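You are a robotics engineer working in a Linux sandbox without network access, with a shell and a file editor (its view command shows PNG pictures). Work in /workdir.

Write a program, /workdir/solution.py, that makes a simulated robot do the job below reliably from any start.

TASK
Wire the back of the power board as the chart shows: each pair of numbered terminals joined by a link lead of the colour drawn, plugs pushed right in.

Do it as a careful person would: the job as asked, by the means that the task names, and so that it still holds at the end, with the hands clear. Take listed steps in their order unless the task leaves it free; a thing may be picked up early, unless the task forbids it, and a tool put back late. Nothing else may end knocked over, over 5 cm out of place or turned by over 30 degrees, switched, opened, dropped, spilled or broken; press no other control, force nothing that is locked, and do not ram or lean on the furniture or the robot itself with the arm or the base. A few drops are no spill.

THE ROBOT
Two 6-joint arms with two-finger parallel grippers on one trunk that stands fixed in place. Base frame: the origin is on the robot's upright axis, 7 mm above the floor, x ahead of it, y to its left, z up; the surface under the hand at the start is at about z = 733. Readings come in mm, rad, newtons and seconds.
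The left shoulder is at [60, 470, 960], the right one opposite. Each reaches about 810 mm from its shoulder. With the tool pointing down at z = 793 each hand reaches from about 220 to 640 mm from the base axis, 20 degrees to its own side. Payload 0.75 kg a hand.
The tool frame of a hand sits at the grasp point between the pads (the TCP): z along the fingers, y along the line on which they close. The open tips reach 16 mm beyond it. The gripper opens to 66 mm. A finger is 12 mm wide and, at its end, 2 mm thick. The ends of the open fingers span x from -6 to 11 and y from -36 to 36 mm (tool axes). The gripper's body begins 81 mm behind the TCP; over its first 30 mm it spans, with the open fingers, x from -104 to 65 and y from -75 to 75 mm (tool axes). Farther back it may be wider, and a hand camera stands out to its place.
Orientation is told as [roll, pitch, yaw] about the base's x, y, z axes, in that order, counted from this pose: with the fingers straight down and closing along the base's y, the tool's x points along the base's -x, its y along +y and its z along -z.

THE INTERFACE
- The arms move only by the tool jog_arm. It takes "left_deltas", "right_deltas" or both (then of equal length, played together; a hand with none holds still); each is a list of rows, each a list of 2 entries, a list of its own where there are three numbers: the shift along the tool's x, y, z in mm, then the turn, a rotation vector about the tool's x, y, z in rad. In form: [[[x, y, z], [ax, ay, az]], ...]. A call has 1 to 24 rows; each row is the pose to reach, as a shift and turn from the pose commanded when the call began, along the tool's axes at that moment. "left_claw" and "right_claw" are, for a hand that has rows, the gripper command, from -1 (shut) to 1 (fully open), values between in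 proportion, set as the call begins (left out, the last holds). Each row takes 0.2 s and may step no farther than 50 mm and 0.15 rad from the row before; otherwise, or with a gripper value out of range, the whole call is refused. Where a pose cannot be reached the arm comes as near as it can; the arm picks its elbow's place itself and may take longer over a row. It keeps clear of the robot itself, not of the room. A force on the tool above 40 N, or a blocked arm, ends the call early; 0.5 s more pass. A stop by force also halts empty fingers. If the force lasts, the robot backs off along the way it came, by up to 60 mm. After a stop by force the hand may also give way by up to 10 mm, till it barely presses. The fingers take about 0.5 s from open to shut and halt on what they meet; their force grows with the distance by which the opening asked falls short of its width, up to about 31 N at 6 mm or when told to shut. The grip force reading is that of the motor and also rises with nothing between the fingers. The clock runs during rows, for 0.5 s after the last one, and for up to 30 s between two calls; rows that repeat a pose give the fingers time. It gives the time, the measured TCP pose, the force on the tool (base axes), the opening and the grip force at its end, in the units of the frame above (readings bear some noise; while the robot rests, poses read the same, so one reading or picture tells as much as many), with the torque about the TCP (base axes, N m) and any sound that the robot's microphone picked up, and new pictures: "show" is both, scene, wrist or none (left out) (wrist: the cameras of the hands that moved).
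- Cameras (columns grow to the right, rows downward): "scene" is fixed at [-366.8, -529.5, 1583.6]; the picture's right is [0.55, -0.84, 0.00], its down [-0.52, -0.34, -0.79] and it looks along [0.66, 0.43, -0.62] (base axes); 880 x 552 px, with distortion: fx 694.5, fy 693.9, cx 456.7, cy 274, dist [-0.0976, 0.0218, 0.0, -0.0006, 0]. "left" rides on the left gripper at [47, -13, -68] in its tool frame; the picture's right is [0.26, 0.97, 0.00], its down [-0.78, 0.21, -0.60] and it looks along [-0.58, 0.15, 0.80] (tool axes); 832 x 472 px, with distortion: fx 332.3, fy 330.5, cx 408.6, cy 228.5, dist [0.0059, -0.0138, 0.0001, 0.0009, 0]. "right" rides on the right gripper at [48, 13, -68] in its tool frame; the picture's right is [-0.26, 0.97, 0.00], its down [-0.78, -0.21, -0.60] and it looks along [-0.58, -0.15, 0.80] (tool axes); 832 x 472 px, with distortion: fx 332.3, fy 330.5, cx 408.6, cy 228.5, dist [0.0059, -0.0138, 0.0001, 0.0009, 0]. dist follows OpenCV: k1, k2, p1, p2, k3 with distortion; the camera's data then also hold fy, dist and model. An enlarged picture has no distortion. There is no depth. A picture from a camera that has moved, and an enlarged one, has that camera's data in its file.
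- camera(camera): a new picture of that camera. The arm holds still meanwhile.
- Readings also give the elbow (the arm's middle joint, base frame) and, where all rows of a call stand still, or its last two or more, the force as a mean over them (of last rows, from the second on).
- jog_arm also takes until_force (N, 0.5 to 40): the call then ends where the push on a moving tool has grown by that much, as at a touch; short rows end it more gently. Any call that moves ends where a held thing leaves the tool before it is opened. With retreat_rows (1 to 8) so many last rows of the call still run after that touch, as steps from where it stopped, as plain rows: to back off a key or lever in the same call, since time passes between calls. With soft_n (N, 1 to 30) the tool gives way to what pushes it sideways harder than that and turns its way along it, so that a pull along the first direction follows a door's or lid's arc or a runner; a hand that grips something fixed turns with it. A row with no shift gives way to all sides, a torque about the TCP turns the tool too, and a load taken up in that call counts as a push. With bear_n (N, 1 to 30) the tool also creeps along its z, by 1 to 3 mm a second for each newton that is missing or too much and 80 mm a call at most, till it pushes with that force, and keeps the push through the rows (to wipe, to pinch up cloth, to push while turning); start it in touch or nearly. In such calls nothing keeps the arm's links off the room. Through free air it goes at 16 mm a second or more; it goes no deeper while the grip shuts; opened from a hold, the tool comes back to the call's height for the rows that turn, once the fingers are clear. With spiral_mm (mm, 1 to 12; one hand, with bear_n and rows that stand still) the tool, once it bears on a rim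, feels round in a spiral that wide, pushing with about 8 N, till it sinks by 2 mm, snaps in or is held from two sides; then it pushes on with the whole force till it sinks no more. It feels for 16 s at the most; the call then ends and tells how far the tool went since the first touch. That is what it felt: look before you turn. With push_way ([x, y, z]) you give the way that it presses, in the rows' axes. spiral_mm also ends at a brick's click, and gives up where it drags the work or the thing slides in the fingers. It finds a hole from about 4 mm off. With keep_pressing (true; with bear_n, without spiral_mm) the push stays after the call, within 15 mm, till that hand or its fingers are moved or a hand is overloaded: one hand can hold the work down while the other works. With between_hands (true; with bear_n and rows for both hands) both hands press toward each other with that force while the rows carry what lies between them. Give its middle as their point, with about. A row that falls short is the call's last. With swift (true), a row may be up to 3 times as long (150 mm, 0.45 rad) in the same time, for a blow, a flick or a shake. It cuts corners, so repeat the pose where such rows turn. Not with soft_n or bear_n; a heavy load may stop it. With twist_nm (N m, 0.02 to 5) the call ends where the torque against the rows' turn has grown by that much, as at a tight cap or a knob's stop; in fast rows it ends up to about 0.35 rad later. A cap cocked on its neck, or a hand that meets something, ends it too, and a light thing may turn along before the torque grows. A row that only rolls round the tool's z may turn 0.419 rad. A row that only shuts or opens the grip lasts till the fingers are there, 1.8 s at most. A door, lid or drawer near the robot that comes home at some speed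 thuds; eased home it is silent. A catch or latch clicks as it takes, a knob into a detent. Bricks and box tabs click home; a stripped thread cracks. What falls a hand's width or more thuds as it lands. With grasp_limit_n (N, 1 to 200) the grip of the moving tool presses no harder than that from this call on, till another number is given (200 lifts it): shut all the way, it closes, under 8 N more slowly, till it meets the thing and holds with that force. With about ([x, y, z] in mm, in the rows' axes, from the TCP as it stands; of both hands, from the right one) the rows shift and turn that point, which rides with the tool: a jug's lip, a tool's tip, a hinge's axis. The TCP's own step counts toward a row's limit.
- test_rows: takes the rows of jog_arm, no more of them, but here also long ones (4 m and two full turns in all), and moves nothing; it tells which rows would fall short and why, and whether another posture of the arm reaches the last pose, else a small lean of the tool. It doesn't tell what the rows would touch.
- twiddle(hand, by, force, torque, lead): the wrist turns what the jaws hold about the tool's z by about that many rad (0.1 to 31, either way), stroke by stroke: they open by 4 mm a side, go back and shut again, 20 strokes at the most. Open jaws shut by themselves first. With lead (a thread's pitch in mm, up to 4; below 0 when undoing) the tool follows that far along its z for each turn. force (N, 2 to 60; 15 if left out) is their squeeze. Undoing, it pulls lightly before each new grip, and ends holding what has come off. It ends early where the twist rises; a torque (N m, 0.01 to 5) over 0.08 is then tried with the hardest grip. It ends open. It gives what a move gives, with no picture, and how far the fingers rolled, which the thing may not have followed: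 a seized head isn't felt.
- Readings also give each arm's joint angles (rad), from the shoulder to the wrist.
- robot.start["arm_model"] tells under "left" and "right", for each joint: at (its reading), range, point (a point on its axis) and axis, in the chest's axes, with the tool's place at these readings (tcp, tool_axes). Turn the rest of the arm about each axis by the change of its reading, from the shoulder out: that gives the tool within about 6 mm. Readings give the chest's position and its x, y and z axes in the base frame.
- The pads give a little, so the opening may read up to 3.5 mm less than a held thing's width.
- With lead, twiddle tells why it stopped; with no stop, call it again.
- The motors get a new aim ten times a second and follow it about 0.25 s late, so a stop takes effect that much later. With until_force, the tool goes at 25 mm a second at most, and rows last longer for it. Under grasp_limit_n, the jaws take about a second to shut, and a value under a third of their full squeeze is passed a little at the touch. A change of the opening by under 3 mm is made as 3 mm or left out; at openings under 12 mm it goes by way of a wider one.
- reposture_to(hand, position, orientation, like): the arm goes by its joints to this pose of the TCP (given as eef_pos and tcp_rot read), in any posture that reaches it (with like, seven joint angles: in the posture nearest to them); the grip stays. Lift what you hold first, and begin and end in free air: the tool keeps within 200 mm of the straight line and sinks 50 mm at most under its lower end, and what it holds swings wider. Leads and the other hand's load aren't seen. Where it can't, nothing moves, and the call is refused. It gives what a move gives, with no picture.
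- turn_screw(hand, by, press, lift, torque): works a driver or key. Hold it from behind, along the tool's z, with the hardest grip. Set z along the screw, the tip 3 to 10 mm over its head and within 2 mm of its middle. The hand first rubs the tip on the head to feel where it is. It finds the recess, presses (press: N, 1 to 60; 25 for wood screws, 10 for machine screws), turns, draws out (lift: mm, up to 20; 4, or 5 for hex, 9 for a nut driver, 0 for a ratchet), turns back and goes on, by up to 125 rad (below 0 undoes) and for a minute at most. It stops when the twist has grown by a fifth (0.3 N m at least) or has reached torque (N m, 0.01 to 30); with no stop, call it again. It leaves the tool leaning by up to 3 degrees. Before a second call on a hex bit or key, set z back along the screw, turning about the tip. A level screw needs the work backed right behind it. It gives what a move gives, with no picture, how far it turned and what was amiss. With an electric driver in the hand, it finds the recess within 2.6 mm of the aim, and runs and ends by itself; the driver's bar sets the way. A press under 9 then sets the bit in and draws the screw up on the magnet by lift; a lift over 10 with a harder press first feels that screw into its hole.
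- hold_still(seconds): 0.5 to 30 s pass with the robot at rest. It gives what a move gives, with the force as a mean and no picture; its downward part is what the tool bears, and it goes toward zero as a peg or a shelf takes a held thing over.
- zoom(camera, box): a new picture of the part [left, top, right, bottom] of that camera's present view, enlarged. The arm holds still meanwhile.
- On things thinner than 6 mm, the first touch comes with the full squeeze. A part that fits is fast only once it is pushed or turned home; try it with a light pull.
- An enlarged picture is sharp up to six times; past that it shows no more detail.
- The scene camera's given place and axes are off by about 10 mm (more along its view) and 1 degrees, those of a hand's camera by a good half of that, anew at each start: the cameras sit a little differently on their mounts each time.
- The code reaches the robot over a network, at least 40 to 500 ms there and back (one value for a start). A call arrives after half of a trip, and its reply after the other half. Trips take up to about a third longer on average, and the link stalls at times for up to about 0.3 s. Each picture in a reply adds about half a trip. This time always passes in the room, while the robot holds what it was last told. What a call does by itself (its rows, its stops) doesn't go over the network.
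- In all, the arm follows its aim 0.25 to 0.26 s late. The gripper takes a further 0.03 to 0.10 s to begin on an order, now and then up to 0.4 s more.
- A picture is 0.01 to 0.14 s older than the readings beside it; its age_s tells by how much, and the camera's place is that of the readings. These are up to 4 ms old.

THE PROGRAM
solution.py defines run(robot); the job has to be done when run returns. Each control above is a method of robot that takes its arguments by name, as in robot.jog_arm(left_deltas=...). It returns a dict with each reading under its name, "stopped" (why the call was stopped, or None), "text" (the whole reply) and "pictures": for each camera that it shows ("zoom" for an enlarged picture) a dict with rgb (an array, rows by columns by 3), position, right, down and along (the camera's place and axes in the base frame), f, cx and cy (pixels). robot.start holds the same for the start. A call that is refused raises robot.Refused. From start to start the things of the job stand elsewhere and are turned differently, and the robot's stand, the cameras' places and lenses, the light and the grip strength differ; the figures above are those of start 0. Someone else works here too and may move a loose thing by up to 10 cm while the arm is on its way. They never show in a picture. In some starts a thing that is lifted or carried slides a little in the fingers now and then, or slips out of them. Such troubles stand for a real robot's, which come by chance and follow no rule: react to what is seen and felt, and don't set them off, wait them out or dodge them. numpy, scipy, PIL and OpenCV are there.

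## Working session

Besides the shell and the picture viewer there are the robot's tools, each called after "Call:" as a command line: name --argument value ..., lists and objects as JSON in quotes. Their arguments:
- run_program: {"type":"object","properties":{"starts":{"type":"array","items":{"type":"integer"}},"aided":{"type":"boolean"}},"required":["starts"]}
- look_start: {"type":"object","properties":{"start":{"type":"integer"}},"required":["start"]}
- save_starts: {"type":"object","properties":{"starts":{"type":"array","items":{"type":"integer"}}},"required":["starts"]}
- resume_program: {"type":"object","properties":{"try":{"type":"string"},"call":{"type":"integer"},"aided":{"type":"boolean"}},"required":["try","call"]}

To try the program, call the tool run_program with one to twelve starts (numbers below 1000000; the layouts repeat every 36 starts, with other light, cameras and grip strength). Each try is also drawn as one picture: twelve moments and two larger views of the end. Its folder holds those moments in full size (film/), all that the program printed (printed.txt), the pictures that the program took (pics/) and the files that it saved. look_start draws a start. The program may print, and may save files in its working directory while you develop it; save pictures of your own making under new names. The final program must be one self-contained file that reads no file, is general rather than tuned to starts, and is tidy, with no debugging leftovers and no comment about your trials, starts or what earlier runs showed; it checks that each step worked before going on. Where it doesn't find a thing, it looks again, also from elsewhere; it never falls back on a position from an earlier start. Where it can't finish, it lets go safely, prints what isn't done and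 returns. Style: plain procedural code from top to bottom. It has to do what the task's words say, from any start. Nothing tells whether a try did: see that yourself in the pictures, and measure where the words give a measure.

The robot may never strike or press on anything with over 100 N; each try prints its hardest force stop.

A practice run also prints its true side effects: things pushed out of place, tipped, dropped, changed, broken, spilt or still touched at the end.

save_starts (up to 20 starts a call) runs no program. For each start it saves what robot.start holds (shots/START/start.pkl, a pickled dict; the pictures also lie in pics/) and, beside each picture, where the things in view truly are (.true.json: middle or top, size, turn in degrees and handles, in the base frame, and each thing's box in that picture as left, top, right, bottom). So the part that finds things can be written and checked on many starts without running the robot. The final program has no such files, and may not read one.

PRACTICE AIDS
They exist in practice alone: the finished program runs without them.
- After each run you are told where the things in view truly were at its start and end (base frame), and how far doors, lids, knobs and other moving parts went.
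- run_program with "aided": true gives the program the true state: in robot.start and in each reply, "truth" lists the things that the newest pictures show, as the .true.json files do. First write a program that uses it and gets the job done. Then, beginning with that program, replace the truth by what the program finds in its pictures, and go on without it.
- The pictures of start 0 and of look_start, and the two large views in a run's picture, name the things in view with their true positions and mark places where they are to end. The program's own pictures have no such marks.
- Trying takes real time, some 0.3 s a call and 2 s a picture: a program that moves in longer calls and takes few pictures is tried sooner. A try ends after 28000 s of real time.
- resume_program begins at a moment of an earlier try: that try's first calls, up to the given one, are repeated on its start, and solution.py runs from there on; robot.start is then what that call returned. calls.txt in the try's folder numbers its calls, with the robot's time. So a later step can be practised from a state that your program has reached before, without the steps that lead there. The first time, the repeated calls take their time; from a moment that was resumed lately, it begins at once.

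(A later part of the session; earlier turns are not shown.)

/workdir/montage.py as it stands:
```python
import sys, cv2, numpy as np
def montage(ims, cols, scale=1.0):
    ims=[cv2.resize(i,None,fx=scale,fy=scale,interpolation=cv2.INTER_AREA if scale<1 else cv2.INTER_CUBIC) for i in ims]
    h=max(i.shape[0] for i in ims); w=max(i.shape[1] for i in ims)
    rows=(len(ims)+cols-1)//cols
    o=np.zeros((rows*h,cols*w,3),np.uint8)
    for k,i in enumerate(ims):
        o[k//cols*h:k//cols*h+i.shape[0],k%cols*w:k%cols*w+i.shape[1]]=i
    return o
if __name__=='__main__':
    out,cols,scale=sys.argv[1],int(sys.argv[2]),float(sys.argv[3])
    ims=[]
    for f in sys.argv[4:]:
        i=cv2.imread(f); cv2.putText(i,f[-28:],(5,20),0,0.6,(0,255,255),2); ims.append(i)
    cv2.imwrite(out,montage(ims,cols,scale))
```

```bash
cd /workdir && cat src/h_fit.py src/j_job.py dev/dbg.py; cat dev/full.py; cat dm.py ld.py
```

```text
# ---------------------------------------------------------------- fitting plugs

def upright_pose(hand, number, axis, tip):
    """The roomiest attitude that holds a plug upright over a socket, and its merit; under 0 it will not do."""
    hole, best = socket_at(number), (-9.0, None)
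    fixed = obstacles(hole, level(5))
    for skew in np.arange(-1.5, 1.51, 0.1):
        R = attitude(bearing(hand, hole) + skew) @ from_rotvec(unit(np.cross(axis, UP)) * np.arccos(axis[2]))
        margin = min(joint_margin(hand, inverse(hand, hole + z * UP - R @ tip, R)) for z in (-14, 20))
        if margin > 0:
            room = clearance(fixed, hole - 10 * UP - R @ tip, R, 15)
            best = max(best, ((min(room, 9) + 1) / 10 + 3 * min(margin, 0.15) - 0.1 * abs(skew), R), key=lambda b: b[0])
    return best


def best_angle(hand, number):
    """The angle between plug and fingers that suits a socket best, allowing for a swivel that is a little off."""
    angles = np.arange(0.26, 0.9, 0.07)
    axes = np.stack([np.sin(angles), 0 * angles, np.cos(angles)], 1)
    merits = np.array([upright_pose(hand, number, axis, GRIP + 30 * axis)[0] for axis in axes]) - angles
    return angles[1 + np.min([merits[:-2], merits[1:-1], merits[2:]], 0).argmax()]


def swivel(hand, held, angle, aside):
    """Turn a loosely held plug in the fingers by walking the hand round its pin, which bears on a corner stop."""
    side, pivot = SIDE[hand], from_board(np.add(STOPS[hand], [aside, 0, 0]))
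    length, fixed = np.linalg.norm(held.tip - GRIP) - 1.5, obstacles(pivot, level(MAT + 1))
    plans = []
    for skew in (0.17, 0.0, 0.3):
        for roll in (0.3, 0.2, 0.1):
            frame = rot_z(W.board[3] - side * (np.pi / 2 + skew)) @ rot_x(side * roll)
            poses = []
            for tilt, inside in np.linspace([0.68, held.angle], [np.clip(angle, 0.5, 0.68), angle], 12):
                R = frame @ attitude(0, tilt)
                poses.append((pivot - R @ (GRIP + length * np.array([np.sin(inside), 0, np.cos(inside)])), R))
            margin = min(joint_margin(hand, inverse(hand, *poses[k])) for k in (0, 6, 11))
            room = min(clearance(fixed, *poses[k], 9) for k in (0, 6, 11))
            plans.append((min(room, 6) + 100 * min(margin, 0.05), frame, poses))
    _, frame, poses = max(plans, key=lambda plan: plan[0])
    R = poses[0][1]
    start = pivot - R @ (held.tip - 1.5 * held.axis) + 5 * frame[:, 0]
    travel(hand, start + 20 * frame[:, 2] - 20 * heading(W.board[3]), R, level(35))
    check_hold(hand)
    move(hand, start + 8 * frame[:, 2], R, step=8)
    settle(hand, start, R, 1.2, 3)
    grip(hand, 0, 7)
    follow(hand, [inverse(hand, p - frame[:, 0], R) for p, R in poses[:1] + poses + poses[-1:]], push=0 * UP)
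    grip(hand, 0)
    move(hand, poses[-1][0] + 5 * frame[:, 0], poses[-1][1], step=3, push=0 * UP)
    shift(hand, 45 * frame[:, 2] - 15 * heading(W.board[3]))


def ring_near(view, number):
    hole = socket_at(number)
    rings = find_rings(view, hole - [14, 14, 0], (112, 112), 0.25)
    rings = rings[np.linalg.norm(rings - hole, axis=1) < 5]
    return rings[0] if len(rings) else None


def insert(hand, held, number):
    """Feel a held plug's pin into a socket and push it in as far as the grip on its body allows."""
    hole = socket_at(number)
    for attempt in range(3):
        merit, R = upright_pose(hand, number, held.axis, held.tip)
        if merit < 0:
            raise Trouble("a plug sits awkwardly in the fingers")
        if attempt == 0:
            halfway = from_board([-80, (STOPS[hand][1] + SOCKETS[number - 1, 1]) / 2, 50])
            travel(hand, halfway - R @ held.tip, R, level(40))
        if attempt == 0 or np.sum(pose(hand)[1] * R) < 2.9:
            travel(hand, hole + 40 * UP - R @ held.tip, R, level(52) - (R @ held.tip)[2])
        move(hand, hole + 12 * UP - R @ held.tip, R, step=8)
        held = see_held(hand, held.colour)
        if (pose(hand)[1] @ held.axis)[2] < -np.cos(0.06):
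            break
    ring = ring_near(held.view, number)
    if ring is None:
        raise Trouble("socket %d is not to be seen" % number)
    tip = held.tip

    def place():
        p, axes = pose(hand)
        return p + axes @ tip - ring

    def go(to, **options):
        move(hand, ring + to - R @ tip, R, **options)
        check_hold(hand)
        return place()

    beside = -6.5 * unit(R[:, 2] * [1, 1, 0])
    go(beside + 5 * UP, step=5)
    touch = go(beside - 5 * UP, step=2, push=0 * UP)[2]
    sight = unit(tip - camera_pose(hand, np.zeros(3), np.eye(3))[0])
    tip = tip - sight * touch / (R @ sight)[2]
    offsets = np.mgrid[-4:4.1:0.25, -4:4.1:0.25, 0:1].reshape(3, -1).T
    chance = np.exp(-np.linalg.norm(offsets, axis=1) / 0.7)
    for _ in range(10):
        aim = offsets[cv2.GaussianBlur(chance.reshape(33, 33), (0, 0), 3).argmax()]
        go(place() * [1, 1, 0] + 4 * UP, step=4, push=0 * UP)
        go(aim + 3 * UP, step=4)
        landed = go(aim - 3.5 * UP, step=2, push=-1.5 * UP)
        if landed[2] < -1.6:
            break
        chance *= 1 - 0.9 * np.exp(-(np.linalg.norm((offsets - landed)[:, :2], axis=1) / 1.2) ** 4)
    else:
        raise Trouble("the pin did not find socket %d" % number)
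    aim = landed * [1, 1, 0]
    for force in (4, 8, 12, 14, 16, 18):
        landed = go(aim + (landed[2] - 3) * UP, step=2, push=-force * UP)
        if landed[2] < -8:
            break
    move(hand, *pose(hand), push=0 * UP)
    if landed[2] > -4.5:
        raise Trouble("the pin jammed in socket %d" % number)
    return ring + aim, -landed[2]


def seat(hand, hole, depth):
    """Take a plug that stands in its socket by the tail, and push it home on its shoulder."""
    R = pose(hand)[1]
    grip(hand, 15)
    top = W.board[4] * (PIN + BODY) - depth
    lowest = 5.1 * R[2, 0]
    p = hole + (top + 2 - lowest) * UP - R @ FINGERTIP
    move(hand, p, R, step=6)
    settle(hand, p, R, 1.0, 2)
    grip(hand, 0)
    for force, sway in ((12, 0), (24, 0), (30, 0), (30, 1), (30, -1), (30, 1j), (30, -1j), (33, 0)):
        here = np.r_[p[:2], pose(hand)[0][2] - 2]
        try:
            move(hand, here, R, step=2, push=np.array([3 * sway.real, 3 * sway.imag, -force]))
        except Trouble:
            break
    move(hand, *pose(hand), push=0 * UP)
    grip(hand, 16)
    shift(hand, 12 * UP - 30 * R[:, 2], step=15)


# ---------------------------------------------------------------- the job

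def nearest_hand(point):
    return min(HANDS, key=lambda hand: distance(hand, point))


def search_spots():
    """Places to look at, beside the board first."""
    beside = [from_board([x, side * y, MAT]) for x, y in ((-110, 280), (0, 510)) for side in (1, -1)]
    others = [from_board([x, side * y, MAT]) for x, y in ((-120, 80), (0, 80), (30, 290), (-110, 540), (130, 450), (30, 650))
              for side in (1, -1)]
    return beside + others


def take_stock():
    """Where the leads lie beside the board, by colour and side."""
    W.stock = {}
    for hand in reversed(HANDS):
        views = [survey(hand, spot) for spot in search_spots()[:4] if nearest_hand(spot) == hand]
        for colour in {link[0] for link in LINKS}:
            plugs = [plug for view in views for plug in loose_plugs(view, colour) if plug.score > 0.68]
            if plugs:
                W.stock[colour, hand] = max(plugs, key=lambda plug: plug.score).base


def search(lead):
    """The handiest loose plug of a lead: near where it was last, else wherever it may have got to."""
    spots = sorted(search_spots(), key=lambda spot: np.linalg.norm(spot - lead.place))
    others = [place for (colour, _), place in W.stock.items() if colour == lead.colour]
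    best = (np.inf, None)
    for count, spot in enumerate([lead.place] + spots):
        if lead.anchor and np.linalg.norm(spot - socket_at(lead.anchor)) > lead.length + 120:
            continue
        for plug in loose_plugs(survey(lead.hand if distance(lead.hand, spot) < 620 else nearest_hand(spot), spot), lead.colour):
            away = np.linalg.norm(plug.base - lead.place)
            if lead.anchor and (np.linalg.norm(plug.base - socket_at(lead.anchor)) > lead.length + 40
                                or any(np.linalg.norm(plug.base - place) < min(away, 150) for place in others)):
                continue
            hand = lead.hand if distance(lead.hand, plug.base) < 600 else nearest_hand(plug.base)
            failures = sum(np.linalg.norm((plug.base - place)[:2]) < 15 for place in lead.failed)
            doubt = (20 * max(0.85 - plug.score, 0) + min(plan_grasp(hand, plug).cost, 8) / 2 + 2 * failures
                     + 1.5 * (hand != lead.hand))
            plug.hand = hand
            best = min(best, (doubt, plug), key=lambda entry: entry[0])
        if best[0] < 4.5 + count:
            break
    if best[1] is None:
        raise Trouble("no loose %s plug was found" % lead.colour)
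    return best[1]


def stage(hand, lead, number):
    """Lay the held plug in front of the board for the hand that is to fit it."""
    side = SIDE[lead.hand]
    y = SOCKETS[(lead.anchor or number) - 1, 1] if hand == lead.hand else -300 * side
    spot = lane_spot(lead.hand, y)
    while hand != lead.hand and side * spot[1] < 0:
        spot = lane_spot(lead.hand, to_board(spot)[1] + 10 * side)
    if not lead.anchor and lead.length < 250:
        trail_down(hand, spot + 110 * SIDE[hand] * heading(W.board[3] + np.pi / 2), spot)
    lead.place = spot
    put_down(hand, spot)


def fit_plug(lead, number):
    """One try at getting a plug of a lead into a socket."""
    plug = search(lead)
    hand, lead.place = plug.hand, plug.base
    lead.failed.append(plug.base)
    ready = pick(hand, plug)
    check_hold(hand)
    lead.failed.pop()
    if hand != lead.hand or not ready or not 6.8 < opening(hand) / W.board[4] < 10:
        stage(hand, lead, number)
        return
    if not lead.anchor and lead.length < 250:
        lead.place = lane_spot(hand, (STOPS[hand][1] + SOCKETS[number - 1, 1]) / 2 - 50 * SIDE[hand])
        trail_down(hand, lead.place, from_board(STOPS[hand]))
    held, angle = see_held(hand, lead.colour), best_angle(hand, number)
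    for aside in (0, 2.5, -2.5):
        if held.angle > 1.9:
            raise Trouble("a plug has turned in the fingers")
        swivel(hand, held, angle - 0.1, aside)
        held = see_held(hand, lead.colour)
        if held.angle < angle + 0.2:
            break
    else:
        raise Trouble("a plug would not swivel")
    seat(hand, *insert(hand, held, number))
    W.fitted[number] = lead.colour


def recover(lead, number):
    """After a mishap, put down what is still held and get the hands clear."""
    for hand in HANDS:
        try:
            move(hand, *pose(hand), push=0 * UP)
            if 1.2 < opening(hand) < 12:
                move(hand, *lifted(hand, *pose(hand), level(90)), step=10)
                lead.place = lane_spot(hand, SOCKETS[(lead.anchor or number) - 1, 1])
                put_down(hand, lead.place)
            move(hand, *lifted(hand, *pose(hand), level(90)), step=15, width=max(opening(hand), 16), grasp_limit_n=200)
        except Trouble as trouble:
            print("While getting clear:", trouble)
            grip(hand, 20)


def wire(colour, *numbers):
    """Join two terminals with a lead."""
    long = colour in ("black", "green")
    far = {hand: max(distance(hand, socket_at(n)) for n in numbers) for hand in HANDS}
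    hand = min(HANDS, key=lambda h: max(far[h], 640) + 40 * ((colour, h) not in W.stock)
               - 0.1 * SIDE[h] * SOCKETS[numbers[0] - 1, 1])
    numbers = sorted(numbers, key=lambda n: np.linalg.norm(SOCKETS[n - 1] - STOPS[hand][:2]))
    hands = [hand, hand]
    if long:
        hands = [hand if distance(hand, socket_at(n)) < 660 else nearest_hand(socket_at(n)) for n in numbers]
        if (colour, hands[0]) not in W.stock:
            hands, numbers = hands[::-1], numbers[::-1]
    source = hands[0] if (colour, hands[0]) in W.stock else OTHER[hands[0]]
    lead = SimpleNamespace(colour=colour, length=380 if long else 210, anchor=None, failed=[],
                           place=W.stock.pop((colour, source), lane_spot(hand, 0)))
    for lead.hand, number in zip(hands, numbers):
        for _ in range(8):
            try:
                fit_plug(lead, number)
            except Trouble as trouble:
                print("Socket %d: %s" % (number, trouble))
                recover(lead, number)
            if number in W.fitted:
                lead.anchor = number
                break
        else:
            return


def run(robot):
    begin(robot)
    calibrate()
    take_stock()
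    for link in LINKS:
        wire(*link)
    for hand in HANDS:
        take_turn(hand)
# ---------------------------------------------------------------- development only
import pickle, base64, zlib, time, traceback
np.set_printoptions(suppress=True, linewidth=170, precision=2)
LOG=[]; DBG=SimpleNamespace(n=0,truth=[],scene=None)
class Spy:
    def __init__(s,r): s.r=r; s.start=r.start; s.Refused=r.Refused; DBG.truth=r.start.get('truth') or []
    def __getattr__(s,name):
        def f(**kw):
            out=getattr(s.r,name)(**kw); DBG.n+=1
            if out.get('truth'): DBG.truth=out['truth']
            LOG.append((DBG.n,name,kw,{k:v for k,v in out.items() if k!='pictures'}))
            return out
        return f
def checkpoint(name):
    st={k:v for k,v in vars(W).items() if k not in('robot',)}
    st['reading']={k:v for k,v in W.reading.items() if k not in('pictures','truth')}
    pickle.dump((DBG.n,st),open(f'ck_{name}.pkl','wb')); say('ck',name)
def restore(robot):
    DBG.n,st=pickle.loads(zlib.decompress(base64.b64decode(STATE))); vars(W).update(st); W.robot=Spy(robot)
    if 'left_eef_pos' in robot.start: W.reading=robot.start
    if not hasattr(W,'aim'): W.aim={}; W.strain={}; forget_aim('left'); forget_aim('right')
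def dump(): pickle.dump(LOG,open('log.pkl','wb'))
def tplugs(colour=''): return [t for t in DBG.truth if colour+' link plug' in t['name']]
def near(hand):
    p,R=pose(hand); t=min(tplugs(),key=lambda t:np.linalg.norm(t['centre']-p))
    return f"plug{t['centre']} y{t.get('yaw')} t{t.get('tilt')} intool{np.round(R.T@(np.array(t['centre'])-p),1)}"
def stt(h):
    r=W.reading; return f"p{np.round(pose(h)[0],1)} F{r[h+'_wrist_force']} w{r[h+'_gripper_width']} s{np.round(W.strain[h]*1000).astype(int)}"
def szoom(P,half=60):
    if DBG.scene is None: DBG.scene=as_view(W.robot.camera(camera='scene')['pictures']['scene'])
    u=project(DBG.scene,np.array(P,float))
    r=W.robot.zoom(camera='scene',box=[int(v) for v in (max(0,u[0]-half*1.75),max(0,u[1]-half),min(880,u[0]+half*1.75),min(552,u[1]+half))]); savepic((r['pictures']['zoom']['rgb']*1.4).clip(0,255).astype(np.uint8),'scene')
def aimbox(hand,P,half):
    C,R=camera_pose(hand,*pose(hand)); u=project(SimpleNamespace(C=C,R=R,K=W.lens[hand]),np.array(P,float))
    w=half*832/472; x=np.clip(u[0],w,832-w); y=np.clip(u[1],half,472-half)
    return look(hand,(x-w,y-half,x+w,y+half))
rad=np.radians
def watch(hand,P,az,el,dist,go=True):
    """put a camera so that it sees P from about azimuth az, elevation el"""
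    best=None; rng=np.random.default_rng(0)
    for k in range(6000):
        s=rng.uniform()**2; a,e,d=az+s*rng.uniform(-1,1),el+s*rng.uniform(-.1,.4),dist+s*rng.uniform(0,200)
        cost=abs(a-az)+abs(e-el)+(d-dist)/400
        if best is not None and cost>best[0]: continue
        R=attitude(a+rng.uniform(-.6,.6),rng.uniform(-.3,1.3),rng.uniform(-.3,.3)); C=P-d*(heading(a)*np.cos(e)-UP*np.sin(e))
        c0,A=camera_pose(hand,np.zeros(3),R); p=C-c0; x,y,z=A.T@(P-C)
        if z<=0 or abs(x/z)>.6 or not -.55<y/z<-.15 or p[2]<W.top+45: continue
        body=p+np.array([[65,0,-81],[65,0,-200],[0,0,-270]])@R.T
        if (body[:,2]<np.where(body[:,0]<220,870,810)).any(): continue
        q=inverse(hand,p,R)
        if joint_margin(hand,q)>0.05: best=(cost,q,(a,e,d))
    if best is None: print('no watch pose'); return
    print('watch',np.array(best[2]))
    if go: swing(hand,best[1],width=66)
def lean_of(hand):
    """in-hand angle of the nearest plug from truth"""
    p,R=pose(hand); t=min(tplugs(),key=lambda t:np.linalg.norm(t['centre']-p)); a,b=rad(t.get('yaw',0)-90),rad(t['tilt'])
    c=[R.T@(s*heading(a)*np.sin(b)-UP*np.cos(b)) for s in(1,-1)]; c+=[-x for x in c]; d=min([x for x in c if x[0]+x[2]>0],key=lambda d:abs(d[1]))
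    return 'inhand %.0f/%.0f'%(np.degrees(np.arctan2(d[0],d[2])),np.degrees(d[1]))

def drawplug(im,v,pl,col=(255,255,0),txt=None):
    s=W.board[4]; sight=unit(pl.base-v.C); ac=unit(np.cross(pl.axis,sight)); al=np.cross(sight,ac)*abs(pl.axis@sight)
    half=[(PIN,.4,1),(PIN,1.1,0),(PIN-2,1.75,0),(0,1.75,4.6),(0,3.6,3.5),(0,5,0),(-BODY,5,0),(-BODY,3.6,-3.5),(-BODY-TAIL,2.6,0)]
    P=pl.base+s*np.array(half+[(a,-b,c) for a,b,c in half[::-1]])@np.array([pl.axis,ac,al]); u=project(v,P)
    cv2.polylines(im,[np.round(u.clip(-9e3,9e3)*16).astype(np.int32)],True,col,1,cv2.LINE_AA,4)
    cv2.putText(im,txt if txt is not None else '%.2f'%pl.score,tuple(int(x) for x in u[0].clip(-9e3,9e3)+[14,0]),0,.5,col,1,cv2.LINE_AA)

DBG.k=0; DBG.views=[]; DBG.verbose=False
def keep(kind,v,**kw):
    u=SimpleNamespace(**{k:x for k,x in vars(v).items() if k!='tints'}); u.rgb=cv2.imencode('.jpg',v.rgb,[1,97,cv2.IMWRITE_JPEG_SAMPLING_FACTOR,0x111111])[1]; u.board=W.board.copy()
    DBG.views.append((v.hand,kind,u,DBG.truth,kw))
def savepic(im,name):
    DBG.k+=1; cv2.putText(im,f'{DBG.n} {name}',(5,22),0,.7,(255,255,0),2); cv2.imwrite(f'd{DBG.n:04d}_{name}.jpg',im[...,::-1])
def truth_held(hand,colour):
    p,R=pose(hand); ts=tplugs(colour)
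    if not ts: return ''
    t=min(ts,key=lambda t:np.linalg.norm(t['centre']-p)); return f"truth{t['centre']} y{t.get('yaw')} t{t.get('tilt')}" if np.linalg.norm(t['centre']-p)<60 else ''
def wrap(name,after=None,before=None):
    if name not in globals(): return
    f=globals()[name]
    def g(*a,**k):
        if before: before(*a,**k)
        r=f(*a,**k)
        if after: after(r,*a,**k)
        return r
    globals()[name]=g
def say(*a): print(f'[{DBG.n}]',*a,file=open('say.txt','a'))
def _loose(r,v,colour):
    if not DBG.searching: return
    im=v.rgb.copy()
    for p in r: drawplug(im,v,p,(0,255,255))
    savepic(im,'survey'); keep('survey',v,colour=colour,n=DBG.n); say('survey',v.hand,colour,to_board(v.spot).round(),[(to_board(p.base)[:2].round().astype(int).tolist(),round(float(p.score),2)) for p in r])
DBG.searching=False
def _inspect(r,hand,plug):
    v=DBG.last; im=v.rgb.copy(); drawplug(im,v,plug,(255,0,255),'')
    if r is not None: drawplug(im,v,r,(0,255,255)); say('inspect',to_board(r.base),r.axis,'%.2f'%r.score,'moved',r.base-plug.base)
    savepic(im,'inspect'); keep('inspect',v,colour=plug.colour,n=DBG.n)
def _held(r,v,colour,*a):
    hand=v.hand; p,R=v.tool; im=v.rgb.copy(); drawplug(im,v,SimpleNamespace(base=p+R@r.base,axis=R@r.axis,score=r.score),(0,255,255)); savepic(im,'held'); keep('held',v,colour=colour,n=DBG.n)
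    a=R@r.axis; say('held angle %.0f y %.1f out %.1f tip'%(np.degrees(r.angle),np.degrees(r.axis[1]),(r.base-GRIP)@r.axis),r.tip,'%.2f'%r.score,'w',opening(hand),'world y%.0f t%.0f'%(np.degrees(np.arctan2(a[1],a[0]))-90,np.degrees(np.arccos(-a[2]))),truth_held(hand,colour))
def _follow(r,hand,path,push=None,**k):
    if r: say('STOPPED',r)
    if DBG.verbose: p,R=pose(hand); g,A=forward(hand,path[-1]); say('   at',to_board(p+R@[10,0,35])*W.board[4],'miss',p-g+(R-A)@[10,0,35],'push',push,'F',W.reading[hand+'_wrist_force'],'w',opening(hand))
def verbose(on): return lambda *a,**k: setattr(DBG,'verbose',on)
def _seat(r,h,hole,*a):
    DBG.verbose=False; v=look_at(h,hole,80); savepic(v.rgb.copy(),'seated'); keep('seated',v,hole=hole,n=DBG.n)
    ts=tplugs()
    if ts: t=min(ts,key=lambda t:np.linalg.norm(t['centre']-hole)); say('SEATED',t['centre'],t.get('tilt'))
def overview(h):
    v=survey(h,from_board([-45,40*SIDE[h],0])); savepic(v.rgb.copy(),'board')
def hooks():
    global print
    import builtins
    def print(*a,**k):
        if 'file' in k: builtins.print(*a,**k)
        else: say('!!',*a); builtins.print(f'[{DBG.n}]',*[str(x)[:70] for x in a])
    wrap('look',lambda r,*a:setattr(DBG,'last',r)); wrap('loose_plugs',_loose); wrap('inspect',_inspect); wrap('held_plug',_held); wrap('follow',_follow)
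    wrap('search',lambda r,l:(setattr(DBG,'searching',False),say('chosen',to_board(r.base).round(),r.hand)),lambda l:setattr(DBG,'searching',True))
    wrap('plan_grasp',lambda r,h,p,*a:say('   plan',h,'%.2f'%r.cost,getattr(r,'width',None),getattr(r,'fit_to_use',None)))
    wrap('pick',lambda r,h,*a:say('picked',r,'w',opening(h)))
    wrap('ring_near',lambda r,v,n:say('ring',n,None if r is None else r-socket_at(n)))
    wrap('pick',verbose(False),verbose(True)); wrap('insert',verbose(False),verbose(True)); wrap('seat',_seat,verbose(True)); wrap('recover',None,verbose(False))
    wrap('swivel',verbose(False),lambda h,held,a,*k:(say('swivel to %.0f'%np.degrees(a),k),setattr(DBG,'verbose',True)))
    wrap('fit_plug',None,lambda l,n:say('=== FIT',l.colour,n,l.hand)); wrap('stage',None,lambda *a:say('stage'))
    wrap('take_stock',lambda r:say('stock',{k:to_board(p)[:2].round().tolist() for k,p in W.stock.items()}))
    wrap('wire',lambda r,c,*n:(overview(min(HANDS,key=lambda h:abs(pose(h)[0][1]))),checkpoint('w%d'%n[0])))
def finish(): pickle.dump(DBG.views,open('views.pkl','wb'))
_run=run
def run(robot):
    hooks()
    try: _run(Spy(robot)); print('fitted',len(W.fitted))
    except Exception: traceback.print_exc(file=__import__('sys').stdout)
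    finish()
import sys,glob,cv2,os,re
from montage import montage
# dm.py run cols scale [regex] [lo-hi]
fs=[f for d in sorted(glob.glob(f'runs/{sys.argv[1]}'+('' if '_' in sys.argv[1] else '*'))) for f in sorted(glob.glob(d+'/d*.jpg'))]
if len(sys.argv)>4: fs=[f for f in fs if re.search(sys.argv[4],os.path.basename(f))]
if len(sys.argv)>5: lo,hi=map(int,sys.argv[5].split('-')); fs=[f for f in fs if lo<=int(os.path.basename(f)[1:5])<=hi]
cv2.imwrite('tmp/m.png',montage([cv2.resize(cv2.imread(f),(832,474)) for f in fs],int(sys.argv[2]),float(sys.argv[3]))); print(len(fs))
import glob,os,json,pickle,sys
exec(''.join(open(f).read() for f in sorted(glob.glob('src/*.py'))))
exec(open('dev/dbg.py').read())
from montage import montage
def loadpic(f):
    pic={k:(np.array(v) if isinstance(v,list) else v) for k,v in json.load(open(f[:-4]+'.json')).items()}
    pic['rgb']=cv2.imread(f)[...,::-1].copy(); return pic
def runpics(d):
    return [f for f in sorted(glob.glob(d+'/pics/*.png'),key=lambda f:int(os.path.basename(f).split('_')[0])) if not os.path.basename(f).startswith('000')]
def loadck(f):
    n,st=pickle.load(open(glob.glob(f)[0],'rb')); vars(W).update(st)
def pview(f,hand):
    """view with calibrated pose, from the saved picture"""
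    v=as_view(loadpic(f)); place,axes=W.camera[hand]; R=v.R@axes.T; p=v.C-R@place
    v.motors=inverse(hand,p+W.stand[hand],R); v.hand=hand; v.tool=forward(hand,v.motors+W.offset[hand]); v.C,v.R=camera_pose(hand,*v.tool); return v
def poly(im,v,P,col=(0,255,0),closed=True):
    u=project(v,np.array(P,float)); cv2.polylines(im,[np.round(u*16).astype(np.int32)],closed,col,1,cv2.LINE_AA,4)
def dot(im,v,P,col=(0,0,255)):
    for u in np.atleast_2d(project(v,np.array(P,float))): cv2.circle(im,tuple(np.round(u*16).astype(int)),32,col,-1,cv2.LINE_AA,4)
def drawboard(im,v):
    for s,y in((1,143),(-1,-130)):
        for z in(-30,-40): poly(im,v,from_board([[-73,y,z],[-63,y,z],[-63,y+24*s,z],[-39,y+24*s,z],[-39,y+34*s,z],[-73,y+34*s,z]]))
    poly(im,v,from_board([[-62,-153,-23],[62,-153,-23],[62,167,-23],[-62,167,-23]]),(255,0,0)); dot(im,v,from_board(SOCKETS))
def loadviews(d):
    out=pickle.load(open(d+'/views.pkl','rb'))
    for o in out: o[2].rgb=cv2.imdecode(o[2].rgb,1)
    return out
def fixview(v):
    v.tints={}; v.tool=forward(v.hand,v.motors+W.offset[v.hand]); v.width=getattr(v,'width',66); return v
def loadviews(d):
    out=pickle.load(open(d+'/views.pkl','rb'))
    for o in out: o[2].rgb=cv2.imdecode(o[2].rgb,1); o[2].tints={}
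    return out
```

```bash
cd /workdir && ls runs | tail -8; for s in 0 2 3 10 17 23; do echo "== $s"; cat runs/027_start$s/printed.txt | cut -c1-110; done; ls runs/027_start10 | head -5; ls runs/027_start10 | grep -v '^d' 
```

```text
025_start3
026_start3
027_start0
027_start10
027_start17
027_start2
027_start23
027_start3
== 0
[220] Socket 8: the pin did not find socket 8
[282] Socket 8: socket 8 is not to be seen
[373] Socket 9: a plug was not where it had been seen
[382] Socket 9: a plug was not where it had been seen
[435] Socket 9: a plug has turned in the fingers
[580] Socket 7: a plug sits awkwardly in the fingers
[708] Socket 5: the right hand lost its plug
[820] Socket 10: a plug was not where it had been seen
[836] Socket 10: the right hand lost its plug
[848] Socket 10: the right hand lost its plug
[860] Socket 10: a plug was not where it had been seen
[871] Socket 10: a black plug lies where it cannot be taken
[885] Socket 10: a plug was not where it had been seen
[899] Socket 10: the right hand lost its plug
[1083] Socket 3: stopped in row 2 (left hand): the force on the tool passed i
[1146] Socket 13: stopped in row 2 (left hand): the force on the tool passed 
[1159] Socket 13: stopped in row 2 (left hand): the force on the tool passed 
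[1198] Socket 13: a plug sits awkwardly in the fingers
[1234] Socket 13: no plug shows in the left hand
[1296] fitted 14
== 2
[114] Socket 1: the right hand lost its plug
[127] Socket 1: the right hand lost its plug
[188] Socket 1: a plug has turned in the fingers
[221] Socket 1: a plug has turned in the fingers
[267] Socket 1: a plug sits awkwardly in the fingers
[461] Socket 8: the pin jammed in socket 8
[609] Socket 11: the pin jammed in socket 11
[750] Socket 7: the pin jammed in socket 7
[1107] Socket 2: a plug sits awkwardly in the fingers
[1138] Socket 2: a plug sits awkwardly in the fingers
[1170] Socket 2: a plug sits awkwardly in the fingers
[1204] Socket 2: a plug sits awkwardly in the fingers
[1223] Socket 2: the right hand lost its plug
[1250] Socket 2: a plug sits awkwardly in the fingers
[1283] Socket 2: a plug has turned in the fingers
[1489] fitted 12
== 3
[158] Socket 4: the pin jammed in socket 4
[359] Socket 11: a plug sits awkwardly in the fingers
[484] Socket 5: the right hand lost its plug
[940] Socket 3: the pin jammed in socket 3
[1001] Socket 3: the pin jammed in socket 3
[1070] Socket 3: the pin jammed in socket 3
[1193] Socket 13: socket 13 is not to be seen
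[1262] fitted 14
== 10
[123] Socket 4: a plug has turned in the fingers
[179] Socket 4: a plug would not swivel
[250] Socket 8: the left hand lost its plug
[297] Socket 8: a plug would not swivel
[431] Socket 9: socket 9 is not to be seen
[435] While getting clear: stopped in row 8 (left hand): the force on the tool passed its limit a
[442] Socket 9: a yellow plug lies where it cannot be taken
[455] Socket 9: a plug was not where it had been seen
[467] Socket 9: a plug was not where it had been seen
[484] Socket 9: a plug was not where it had been seen
[499] Socket 9: a plug was not where it had been seen
[507] Socket 9: a yellow plug lies where it cannot be taken
[523] Socket 9: a plug was not where it had been seen
[595] Socket 7: socket 7 is not to be seen
[643] Socket 7: socket 7 is not to be seen
[692] Socket 7: socket 7 is not to be seen
[721] Socket 7: something is in the left hand's way
[738] Socket 7: a plug's place stayed unclear
[787] Socket 7: a plug would not swivel
[835] Socket 7: socket 7 is not to be seen
[923] Socket 5: socket 5 is not to be seen
[975] Socket 5: socket 5 is not to be seen
[1064] Socket 5: the pin did not find socket 5
[1119] Socket 5: a plug would not swivel
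[1158] Socket 5: socket 5 is not to be seen
[1237] Socket 5: the pin did not find socket 5
[1296] Socket 5: a plug would not swivel
[1334] Socket 10: socket 10 is not to be seen
[1374] Socket 10: socket 10 is not to be seen
[1423] Socket 10: socket 10 is not to be seen
[1460] Socket 10: socket 10 is not to be seen
[1511] Socket 10: a plug would not swivel
[1557] Socket 10: socket 10 is not to be seen
[1606] Socket 10: a plug would not swivel
[1667] Socket 10: socket 10 is not to be seen
[1705] Socket 14: socket 14 is not to be seen
[1750] Socket 14: socket 14 is not to be seen
[1813] Socket 14: socket 14 is not to be seen
[1857] Socket 14: socket 14 is not to be seen
[1908] Socket 14: a plug would not swivel
[1952] Socket 14: socket 14 is not to be seen
[2000] Socket 14: socket 14 is not to be seen
[2059] Socket 3: the pin jammed in socket 3
[2136] Socket 13: stopped in row 4 (left hand): the force on the tool passed 
[2179] Socket 13: socket 13 is not to be seen
[2213] Socket 13: socket 13 is not to be seen
[2261] Socket 13: socket 13 is not to be seen
[2308] Socket 13: socket 13 is not to be seen
[2354] Socket 13: socket 13 is not to be seen
[2398] Socket 13: socket 13 is not to be seen
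[2434] Socket 13: socket 13 is not to be seen
[2447] fitted 4
== 17
[132] Socket 4: something is in the left hand's way
[555] Socket 5: a plug would not swivel
[590] Socket 5: a plug sits awkwardly in the fingers
[625] Socket 5: socket 5 is not to be seen
[764] Socket 10: a plug has turned in the fingers
[872] Socket 2: a plug sits awkwardly in the fingers
[907] Socket 2: a plug sits awkwardly in the fingers
[1191] fitted 14
== 23
[252] Socket 8: a plug was not where it had been seen
[670] Socket 10: socket 10 is not to be seen
[712] Socket 10: socket 10 is not to be seen
[752] Socket 10: socket 10 is not to be seen
[794] Socket 10: socket 10 is not to be seen
[829] Socket 10: socket 10 is not to be seen
[886] Socket 10: the pin jammed in socket 10
[1243] fitted 14
calls.txt
ck_w1.pkl
ck_w10.pkl
ck_w2.pkl
ck_w3.pkl
calls.txt
ck_w1.pkl
ck_w10.pkl
ck_w2.pkl
ck_w3.pkl
ck_w5.pkl
ck_w7.pkl
ck_w8.pkl
film
film.png
pics
printed.txt
say.txt
solution.py
views.pkl
```

```bash
cd /workdir && python3 dm.py 027_start10 3 0.7 board; grep -E "ring|SEATED|=== FIT|!!|stock" runs/027_start10/say.txt | cut -c1-140 | head -80
```

```text
7
[47] stock {('yellow', 'right'): [3.0, -532.0], ('black', 'right'): [-112.0, -262.0], ('red', 'right'): [-154.0, -310.0], ('yellow', 'left')
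[47] === FIT red 1 left
[86] ring 1 [1.23 0.29 0.  ]
[109] SEATED [538.0, 204.0, 804.0] 1
[109] === FIT red 4 left
[123] !! Socket 4: a plug has turned in the fingers
[132] === FIT red 4 left
[179] !! Socket 4: a plug would not swivel
[188] === FIT red 4 left
[215] ring 4 [0.83 0.12 0.  ]
[238] SEATED [529.0, 153.0, 804.0] 0
[240] === FIT yellow 8 left
[250] !! Socket 8: the left hand lost its plug
[254] === FIT yellow 8 left
[297] !! Socket 8: a plug would not swivel
[306] === FIT yellow 8 left
[325] === FIT yellow 8 left
[366] ring 8 [ 0.57 -0.16  0.  ]
[387] SEATED [543.0, 100.0, 804.0] 1
[387] === FIT yellow 9 left
[431] ring 9 None
[431] !! Socket 9: socket 9 is not to be seen
[435] !! While getting clear: stopped in row 8 (left hand): the force on the tool passed its limit at 47 N (the readings are from after the 
[438] === FIT yellow 9 left
[442] !! Socket 9: a yellow plug lies where it cannot be taken
[446] === FIT yellow 9 left
[455] !! Socket 9: a plug was not where it had been seen
[459] === FIT yellow 9 left
[467] !! Socket 9: a plug was not where it had been seen
[471] === FIT yellow 9 left
[484] !! Socket 9: a plug was not where it had been seen
[488] === FIT yellow 9 left
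[499] !! Socket 9: a plug was not where it had been seen
[503] === FIT yellow 9 left
[507] !! Socket 9: a yellow plug lies where it cannot be taken
[511] === FIT yellow 9 left
[523] !! Socket 9: a plug was not where it had been seen
[529] === FIT yellow 7 left
[551] === FIT yellow 7 left
[595] ring 7 None
[595] !! Socket 7: socket 7 is not to be seen
[604] === FIT yellow 7 left
[643] ring 7 None
[643] !! Socket 7: socket 7 is not to be seen
[652] === FIT yellow 7 left
[692] ring 7 None
[692] !! Socket 7: socket 7 is not to be seen
[701] === FIT yellow 7 left
[721] !! Socket 7: something is in the left hand's way
[730] === FIT yellow 7 left
[738] !! Socket 7: a plug's place stayed unclear
[742] === FIT yellow 7 left
[787] !! Socket 7: a plug would not swivel
[796] === FIT yellow 7 left
[835] ring 7 None
[835] !! Socket 7: socket 7 is not to be seen
[846] === FIT red 5 left
[867] === FIT red 5 left
[923] ring 5 None
[923] !! Socket 5: socket 5 is not to be seen
[932] === FIT red 5 left
[975] ring 5 None
[975] !! Socket 5: socket 5 is not to be seen
[985] === FIT red 5 left
[1032] ring 5 [-1.36  1.1   0.  ]
[1064] !! Socket 5: the pin did not find socket 5
[1073] === FIT red 5 left
[1119] !! Socket 5: a plug would not swivel
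[1128] === FIT red 5 left
[1158] ring 5 None
[1158] !! Socket 5: socket 5 is not to be seen
[1167] === FIT red 5 left
[1205] ring 5 [0.67 2.81 0.  ]
[1237] !! Socket 5: the pin did not find socket 5
[1246] === FIT red 5 left
[1296] !! Socket 5: a plug would not swivel
[1307] === FIT black 10 left
[1334] ring 10 None
[1334] !! Socket 10: socket 10 is not to be seen
[1343] === FIT black 10 left
```

View /workdir/tmp/m.png

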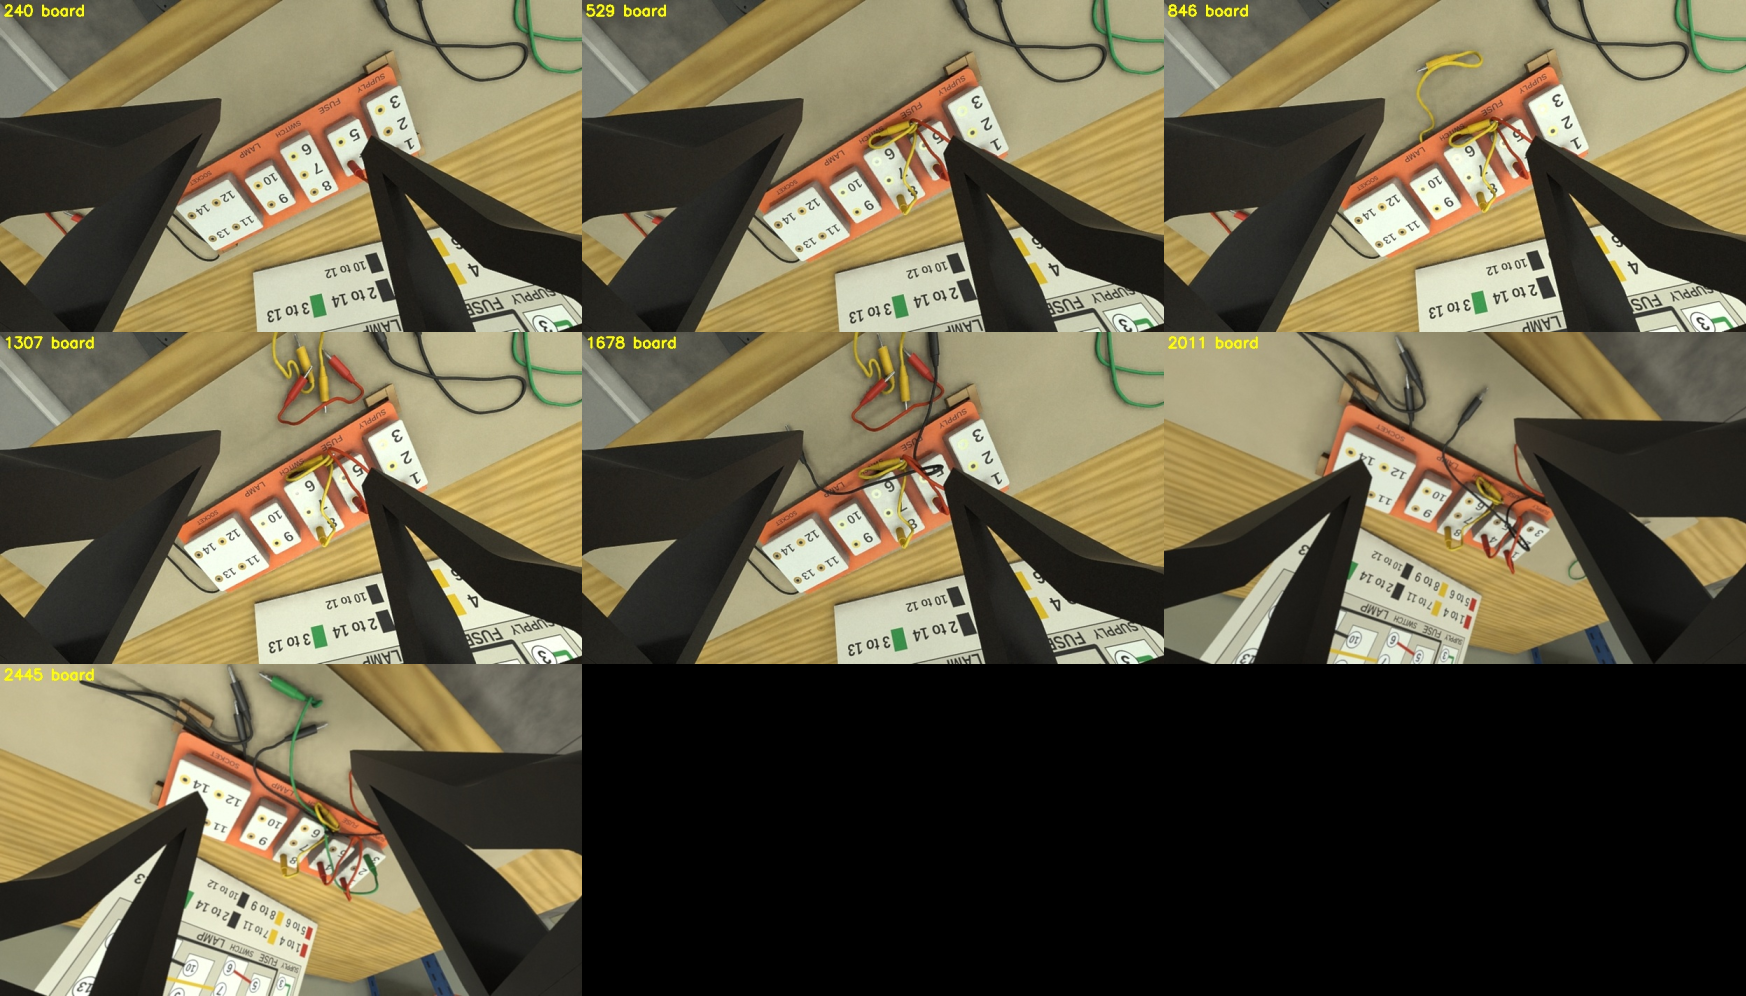

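```bash
cd /workdir && python3 dm.py 027_start10 3 0.7 . 387-438; awk -F'[][]' '$2>=387 && $2<=436' runs/027_start10/say.txt | grep -v "plan" | cut -c1-200
```

```text
9
[387] SEATED [543.0, 100.0, 804.0] 1
[387] === FIT yellow 9 left
[389] survey left yellow [-125.   32.  -35.] [([-94, 43], 0.85), ([-5, 67], 0.62)]
[389] chosen [-94.  43. -35.] left
[390]    at [-85.65  42.15  -0.6 ] miss [0.51 0.38 1.81] push None F [2.4, -0.8, 2.7] w 34.0
[391] inspect [-92.83  42.96 -34.57] [-0.9  -0.43 -0.01] 0.94 moved [1.11 0.11 0.15]
[392]    at [-84.49  44.21 -39.68] miss [-1.08 -0.8  -0.21] push None F [-5.4, 6.0, 1.7] w 25.2
[393]    at [-82.08  43.45 -41.13] miss [ 1.35 -1.46  0.34] push None F [-6.2, 5.2, 1.5] w 25.2
[394]    at [-83.07  45.16 -43.07] miss [ 0.3   0.21 -1.6 ] push None F [7.2, -6.5, -3.2] w 25.2
[395]    at [-84.7   47.48 -56.8 ] miss [-1.42  2.47 -0.32] push [0. 0. 0.] F [-2.5, 2.0, 2.4] w 25.2
[396]    at [-84.23  47.03 -56.9 ] miss [-0.93  2.04  2.57] push [0. 0. 0.] F [-4.6, 4.7, 7.9] w 24.4
[397]    at [-85.65  48.91 -56.84] miss [-1.48  1.82 -0.54] push [0. 0. 0.] F [-0.5, 0.4, -3.5] w 25.2
[399]    at [-87.13  49.4  -12.25] miss [-1.32  0.6  -0.89] push None F [0.1, 0.3, -4.9] w 8.1
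[399] picked True w 8.1
[400] held angle 79 y -0.5 out 12.6 tip [28.76  0.54 16.63] 1.07 w 8.1 world y-262 t80 truth[432.0, 123.0, 808.0] y-84.0 t78
[400] swivel to 17 (0,)
[402]    at [-98.07 106.03 -17.03] miss [ 0.59 -1.09  1.21] push None F [0.3, 0.1, 2.5] w 8.1
[403]    at [-76.38 105.45 -28.74] miss [-1.12 -0.69  0.97] push None F [-5.9, 1.9, 2.2] w 8.1
[404]    at [-73.1  104.99 -36.4 ] miss [-0.11 -0.42  0.95] push None F [-4.6, 1.8, 2.6] w 8.1
[406]    at [-64.65 134.46 -33.31] miss [-0.16 -0.15  0.49] push [0. 0. 0.] F [5.7, -1.2, -3.7] w 8.9
[408]    at [-64.77 129.19 -33.57] miss [1.47 0.38 0.23] push [0. 0. 0.] F [-5.2, 2.3, 2.3] w 8.1
[409]    at [-90.91 132.2   10.58] miss [ 1.6  -0.86  1.16] push None F [5.6, -3.2, -4.1] w 8.1
[410] held angle 74 y 0.2 out 12.8 tip [28.6   0.67 17.99] 1.15 w 8.1 world y-32 t48 truth[414.0, 216.0, 826.0] y159.0 t50
[410] swivel to 17 (2.5,)
[411]    at [-97.48 109.61 -19.49] miss [-1.19  1.48 -2.05] push None F [-0.8, 1.0, 2.9] w 8.1
[412]    at [-73.38 105.93 -27.28] miss [-0.39 -1.13  1.62] push None F [-3.9, 0.6, 2.7] w 8.1
[413]    at [-70.41 105.4  -34.79] miss [ 0.32 -0.93  1.75] push None F [-4.0, 1.4, 1.7] w 8.1
[414]    at [-69.6  105.25 -35.56] miss [ 1.13 -1.06  0.98] push None F [0.8, -0.6, 2.5] w 8.1
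[415]    at [-70.73 106.39 -36.96] miss [-0.04  0.04 -0.42] push None F [-1.0, -0.2, 2.1] w 8.1
[417]    at [-66.4  127.8  -32.47] miss [-4.   -7.    1.18] push [0. 0. 0.] F [4.0, -3.6, -2.6] w 8.9
[419]    at [-64.94 128.04 -33.57] miss [-0.99 -0.91  0.08] push [0. 0. 0.] F [-3.4, 2.1, 2.4] w 8.1
[420]    at [-90.26 132.33   8.08] miss [ 2.37  0.44 -1.35] push None F [5.9, -2.4, -4.0] w 8.1
[421] held angle 28 y 0.4 out 12.4 tip [17.17  0.59 33.02] 1.21 w 8.1 world y-108 t18 truth[415.0, 216.0, 823.0] y162.0 t18
[422]    at [-72.53  47.43  48.5 ] miss [-1.41  1.81 -0.63] push None F [-4.0, 4.2, 0.2] w 8.1
[423]    at [ 18.63 -37.7   40.58] miss [-1.36  0.02 -1.07] push None F [-3.4, 2.3, 0.3] w 8.1
[424]    at [ 20.83 -38.3   15.89] miss [ 0.86 -0.5   2.24] push None F [0.8, -1.4, 2.9] w 8.1
[425] held angle 58 y -1.3 out 12.6 tip [25.07 -0.46 25.4 ] 0.91 w 8.1 world y51 t29 truth[533.0, 47.0, 833.0] y-135.0 t0
[426]    at [ 31.17 -38.65  50.  ] miss [1.34 0.58 2.36] push None F [1.1, -0.5, 1.9] w 8.1
[427]    at [ 29.87 -39.    19.26] miss [ 0.05  0.17 -0.38] push None F [-4.0, 4.9, 2.6] w 8.1
[428] held angle 86 y -2.7 out 11.2 tip [27.64 -0.78 16.33] 0.80 w 8.1 world y69 t29 truth[532.0, 48.0, 831.0] y-117.0 t29
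[429]    at [ 35.03 -39.19  55.51] miss [ 1.17 -0.54 -0.96] push None F [-3.3, 5.0, 3.7] w 8.1
[430]    at [ 35.24 -39.08  27.82] miss [ 1.38 -0.43 -0.65] push None F [-2.8, 4.7, 3.3] w 8.1
[431] held angle 45 y -3.1 out 13.6 tip [21.03 -0.24 31.74] 1.10 w 8.1 world y-108 t41 truth[530.0, 46.0, 828.0] y-108.0 t58
[431] ring 9 None
[431] !! Socket 9: socket 9 is not to be seen
[435] !! While getting clear: stopped in row 8 (left hand): the force on the tool passed its limit at 47 N (the readings are from after the stop); the commanded pose is now the measured one
```

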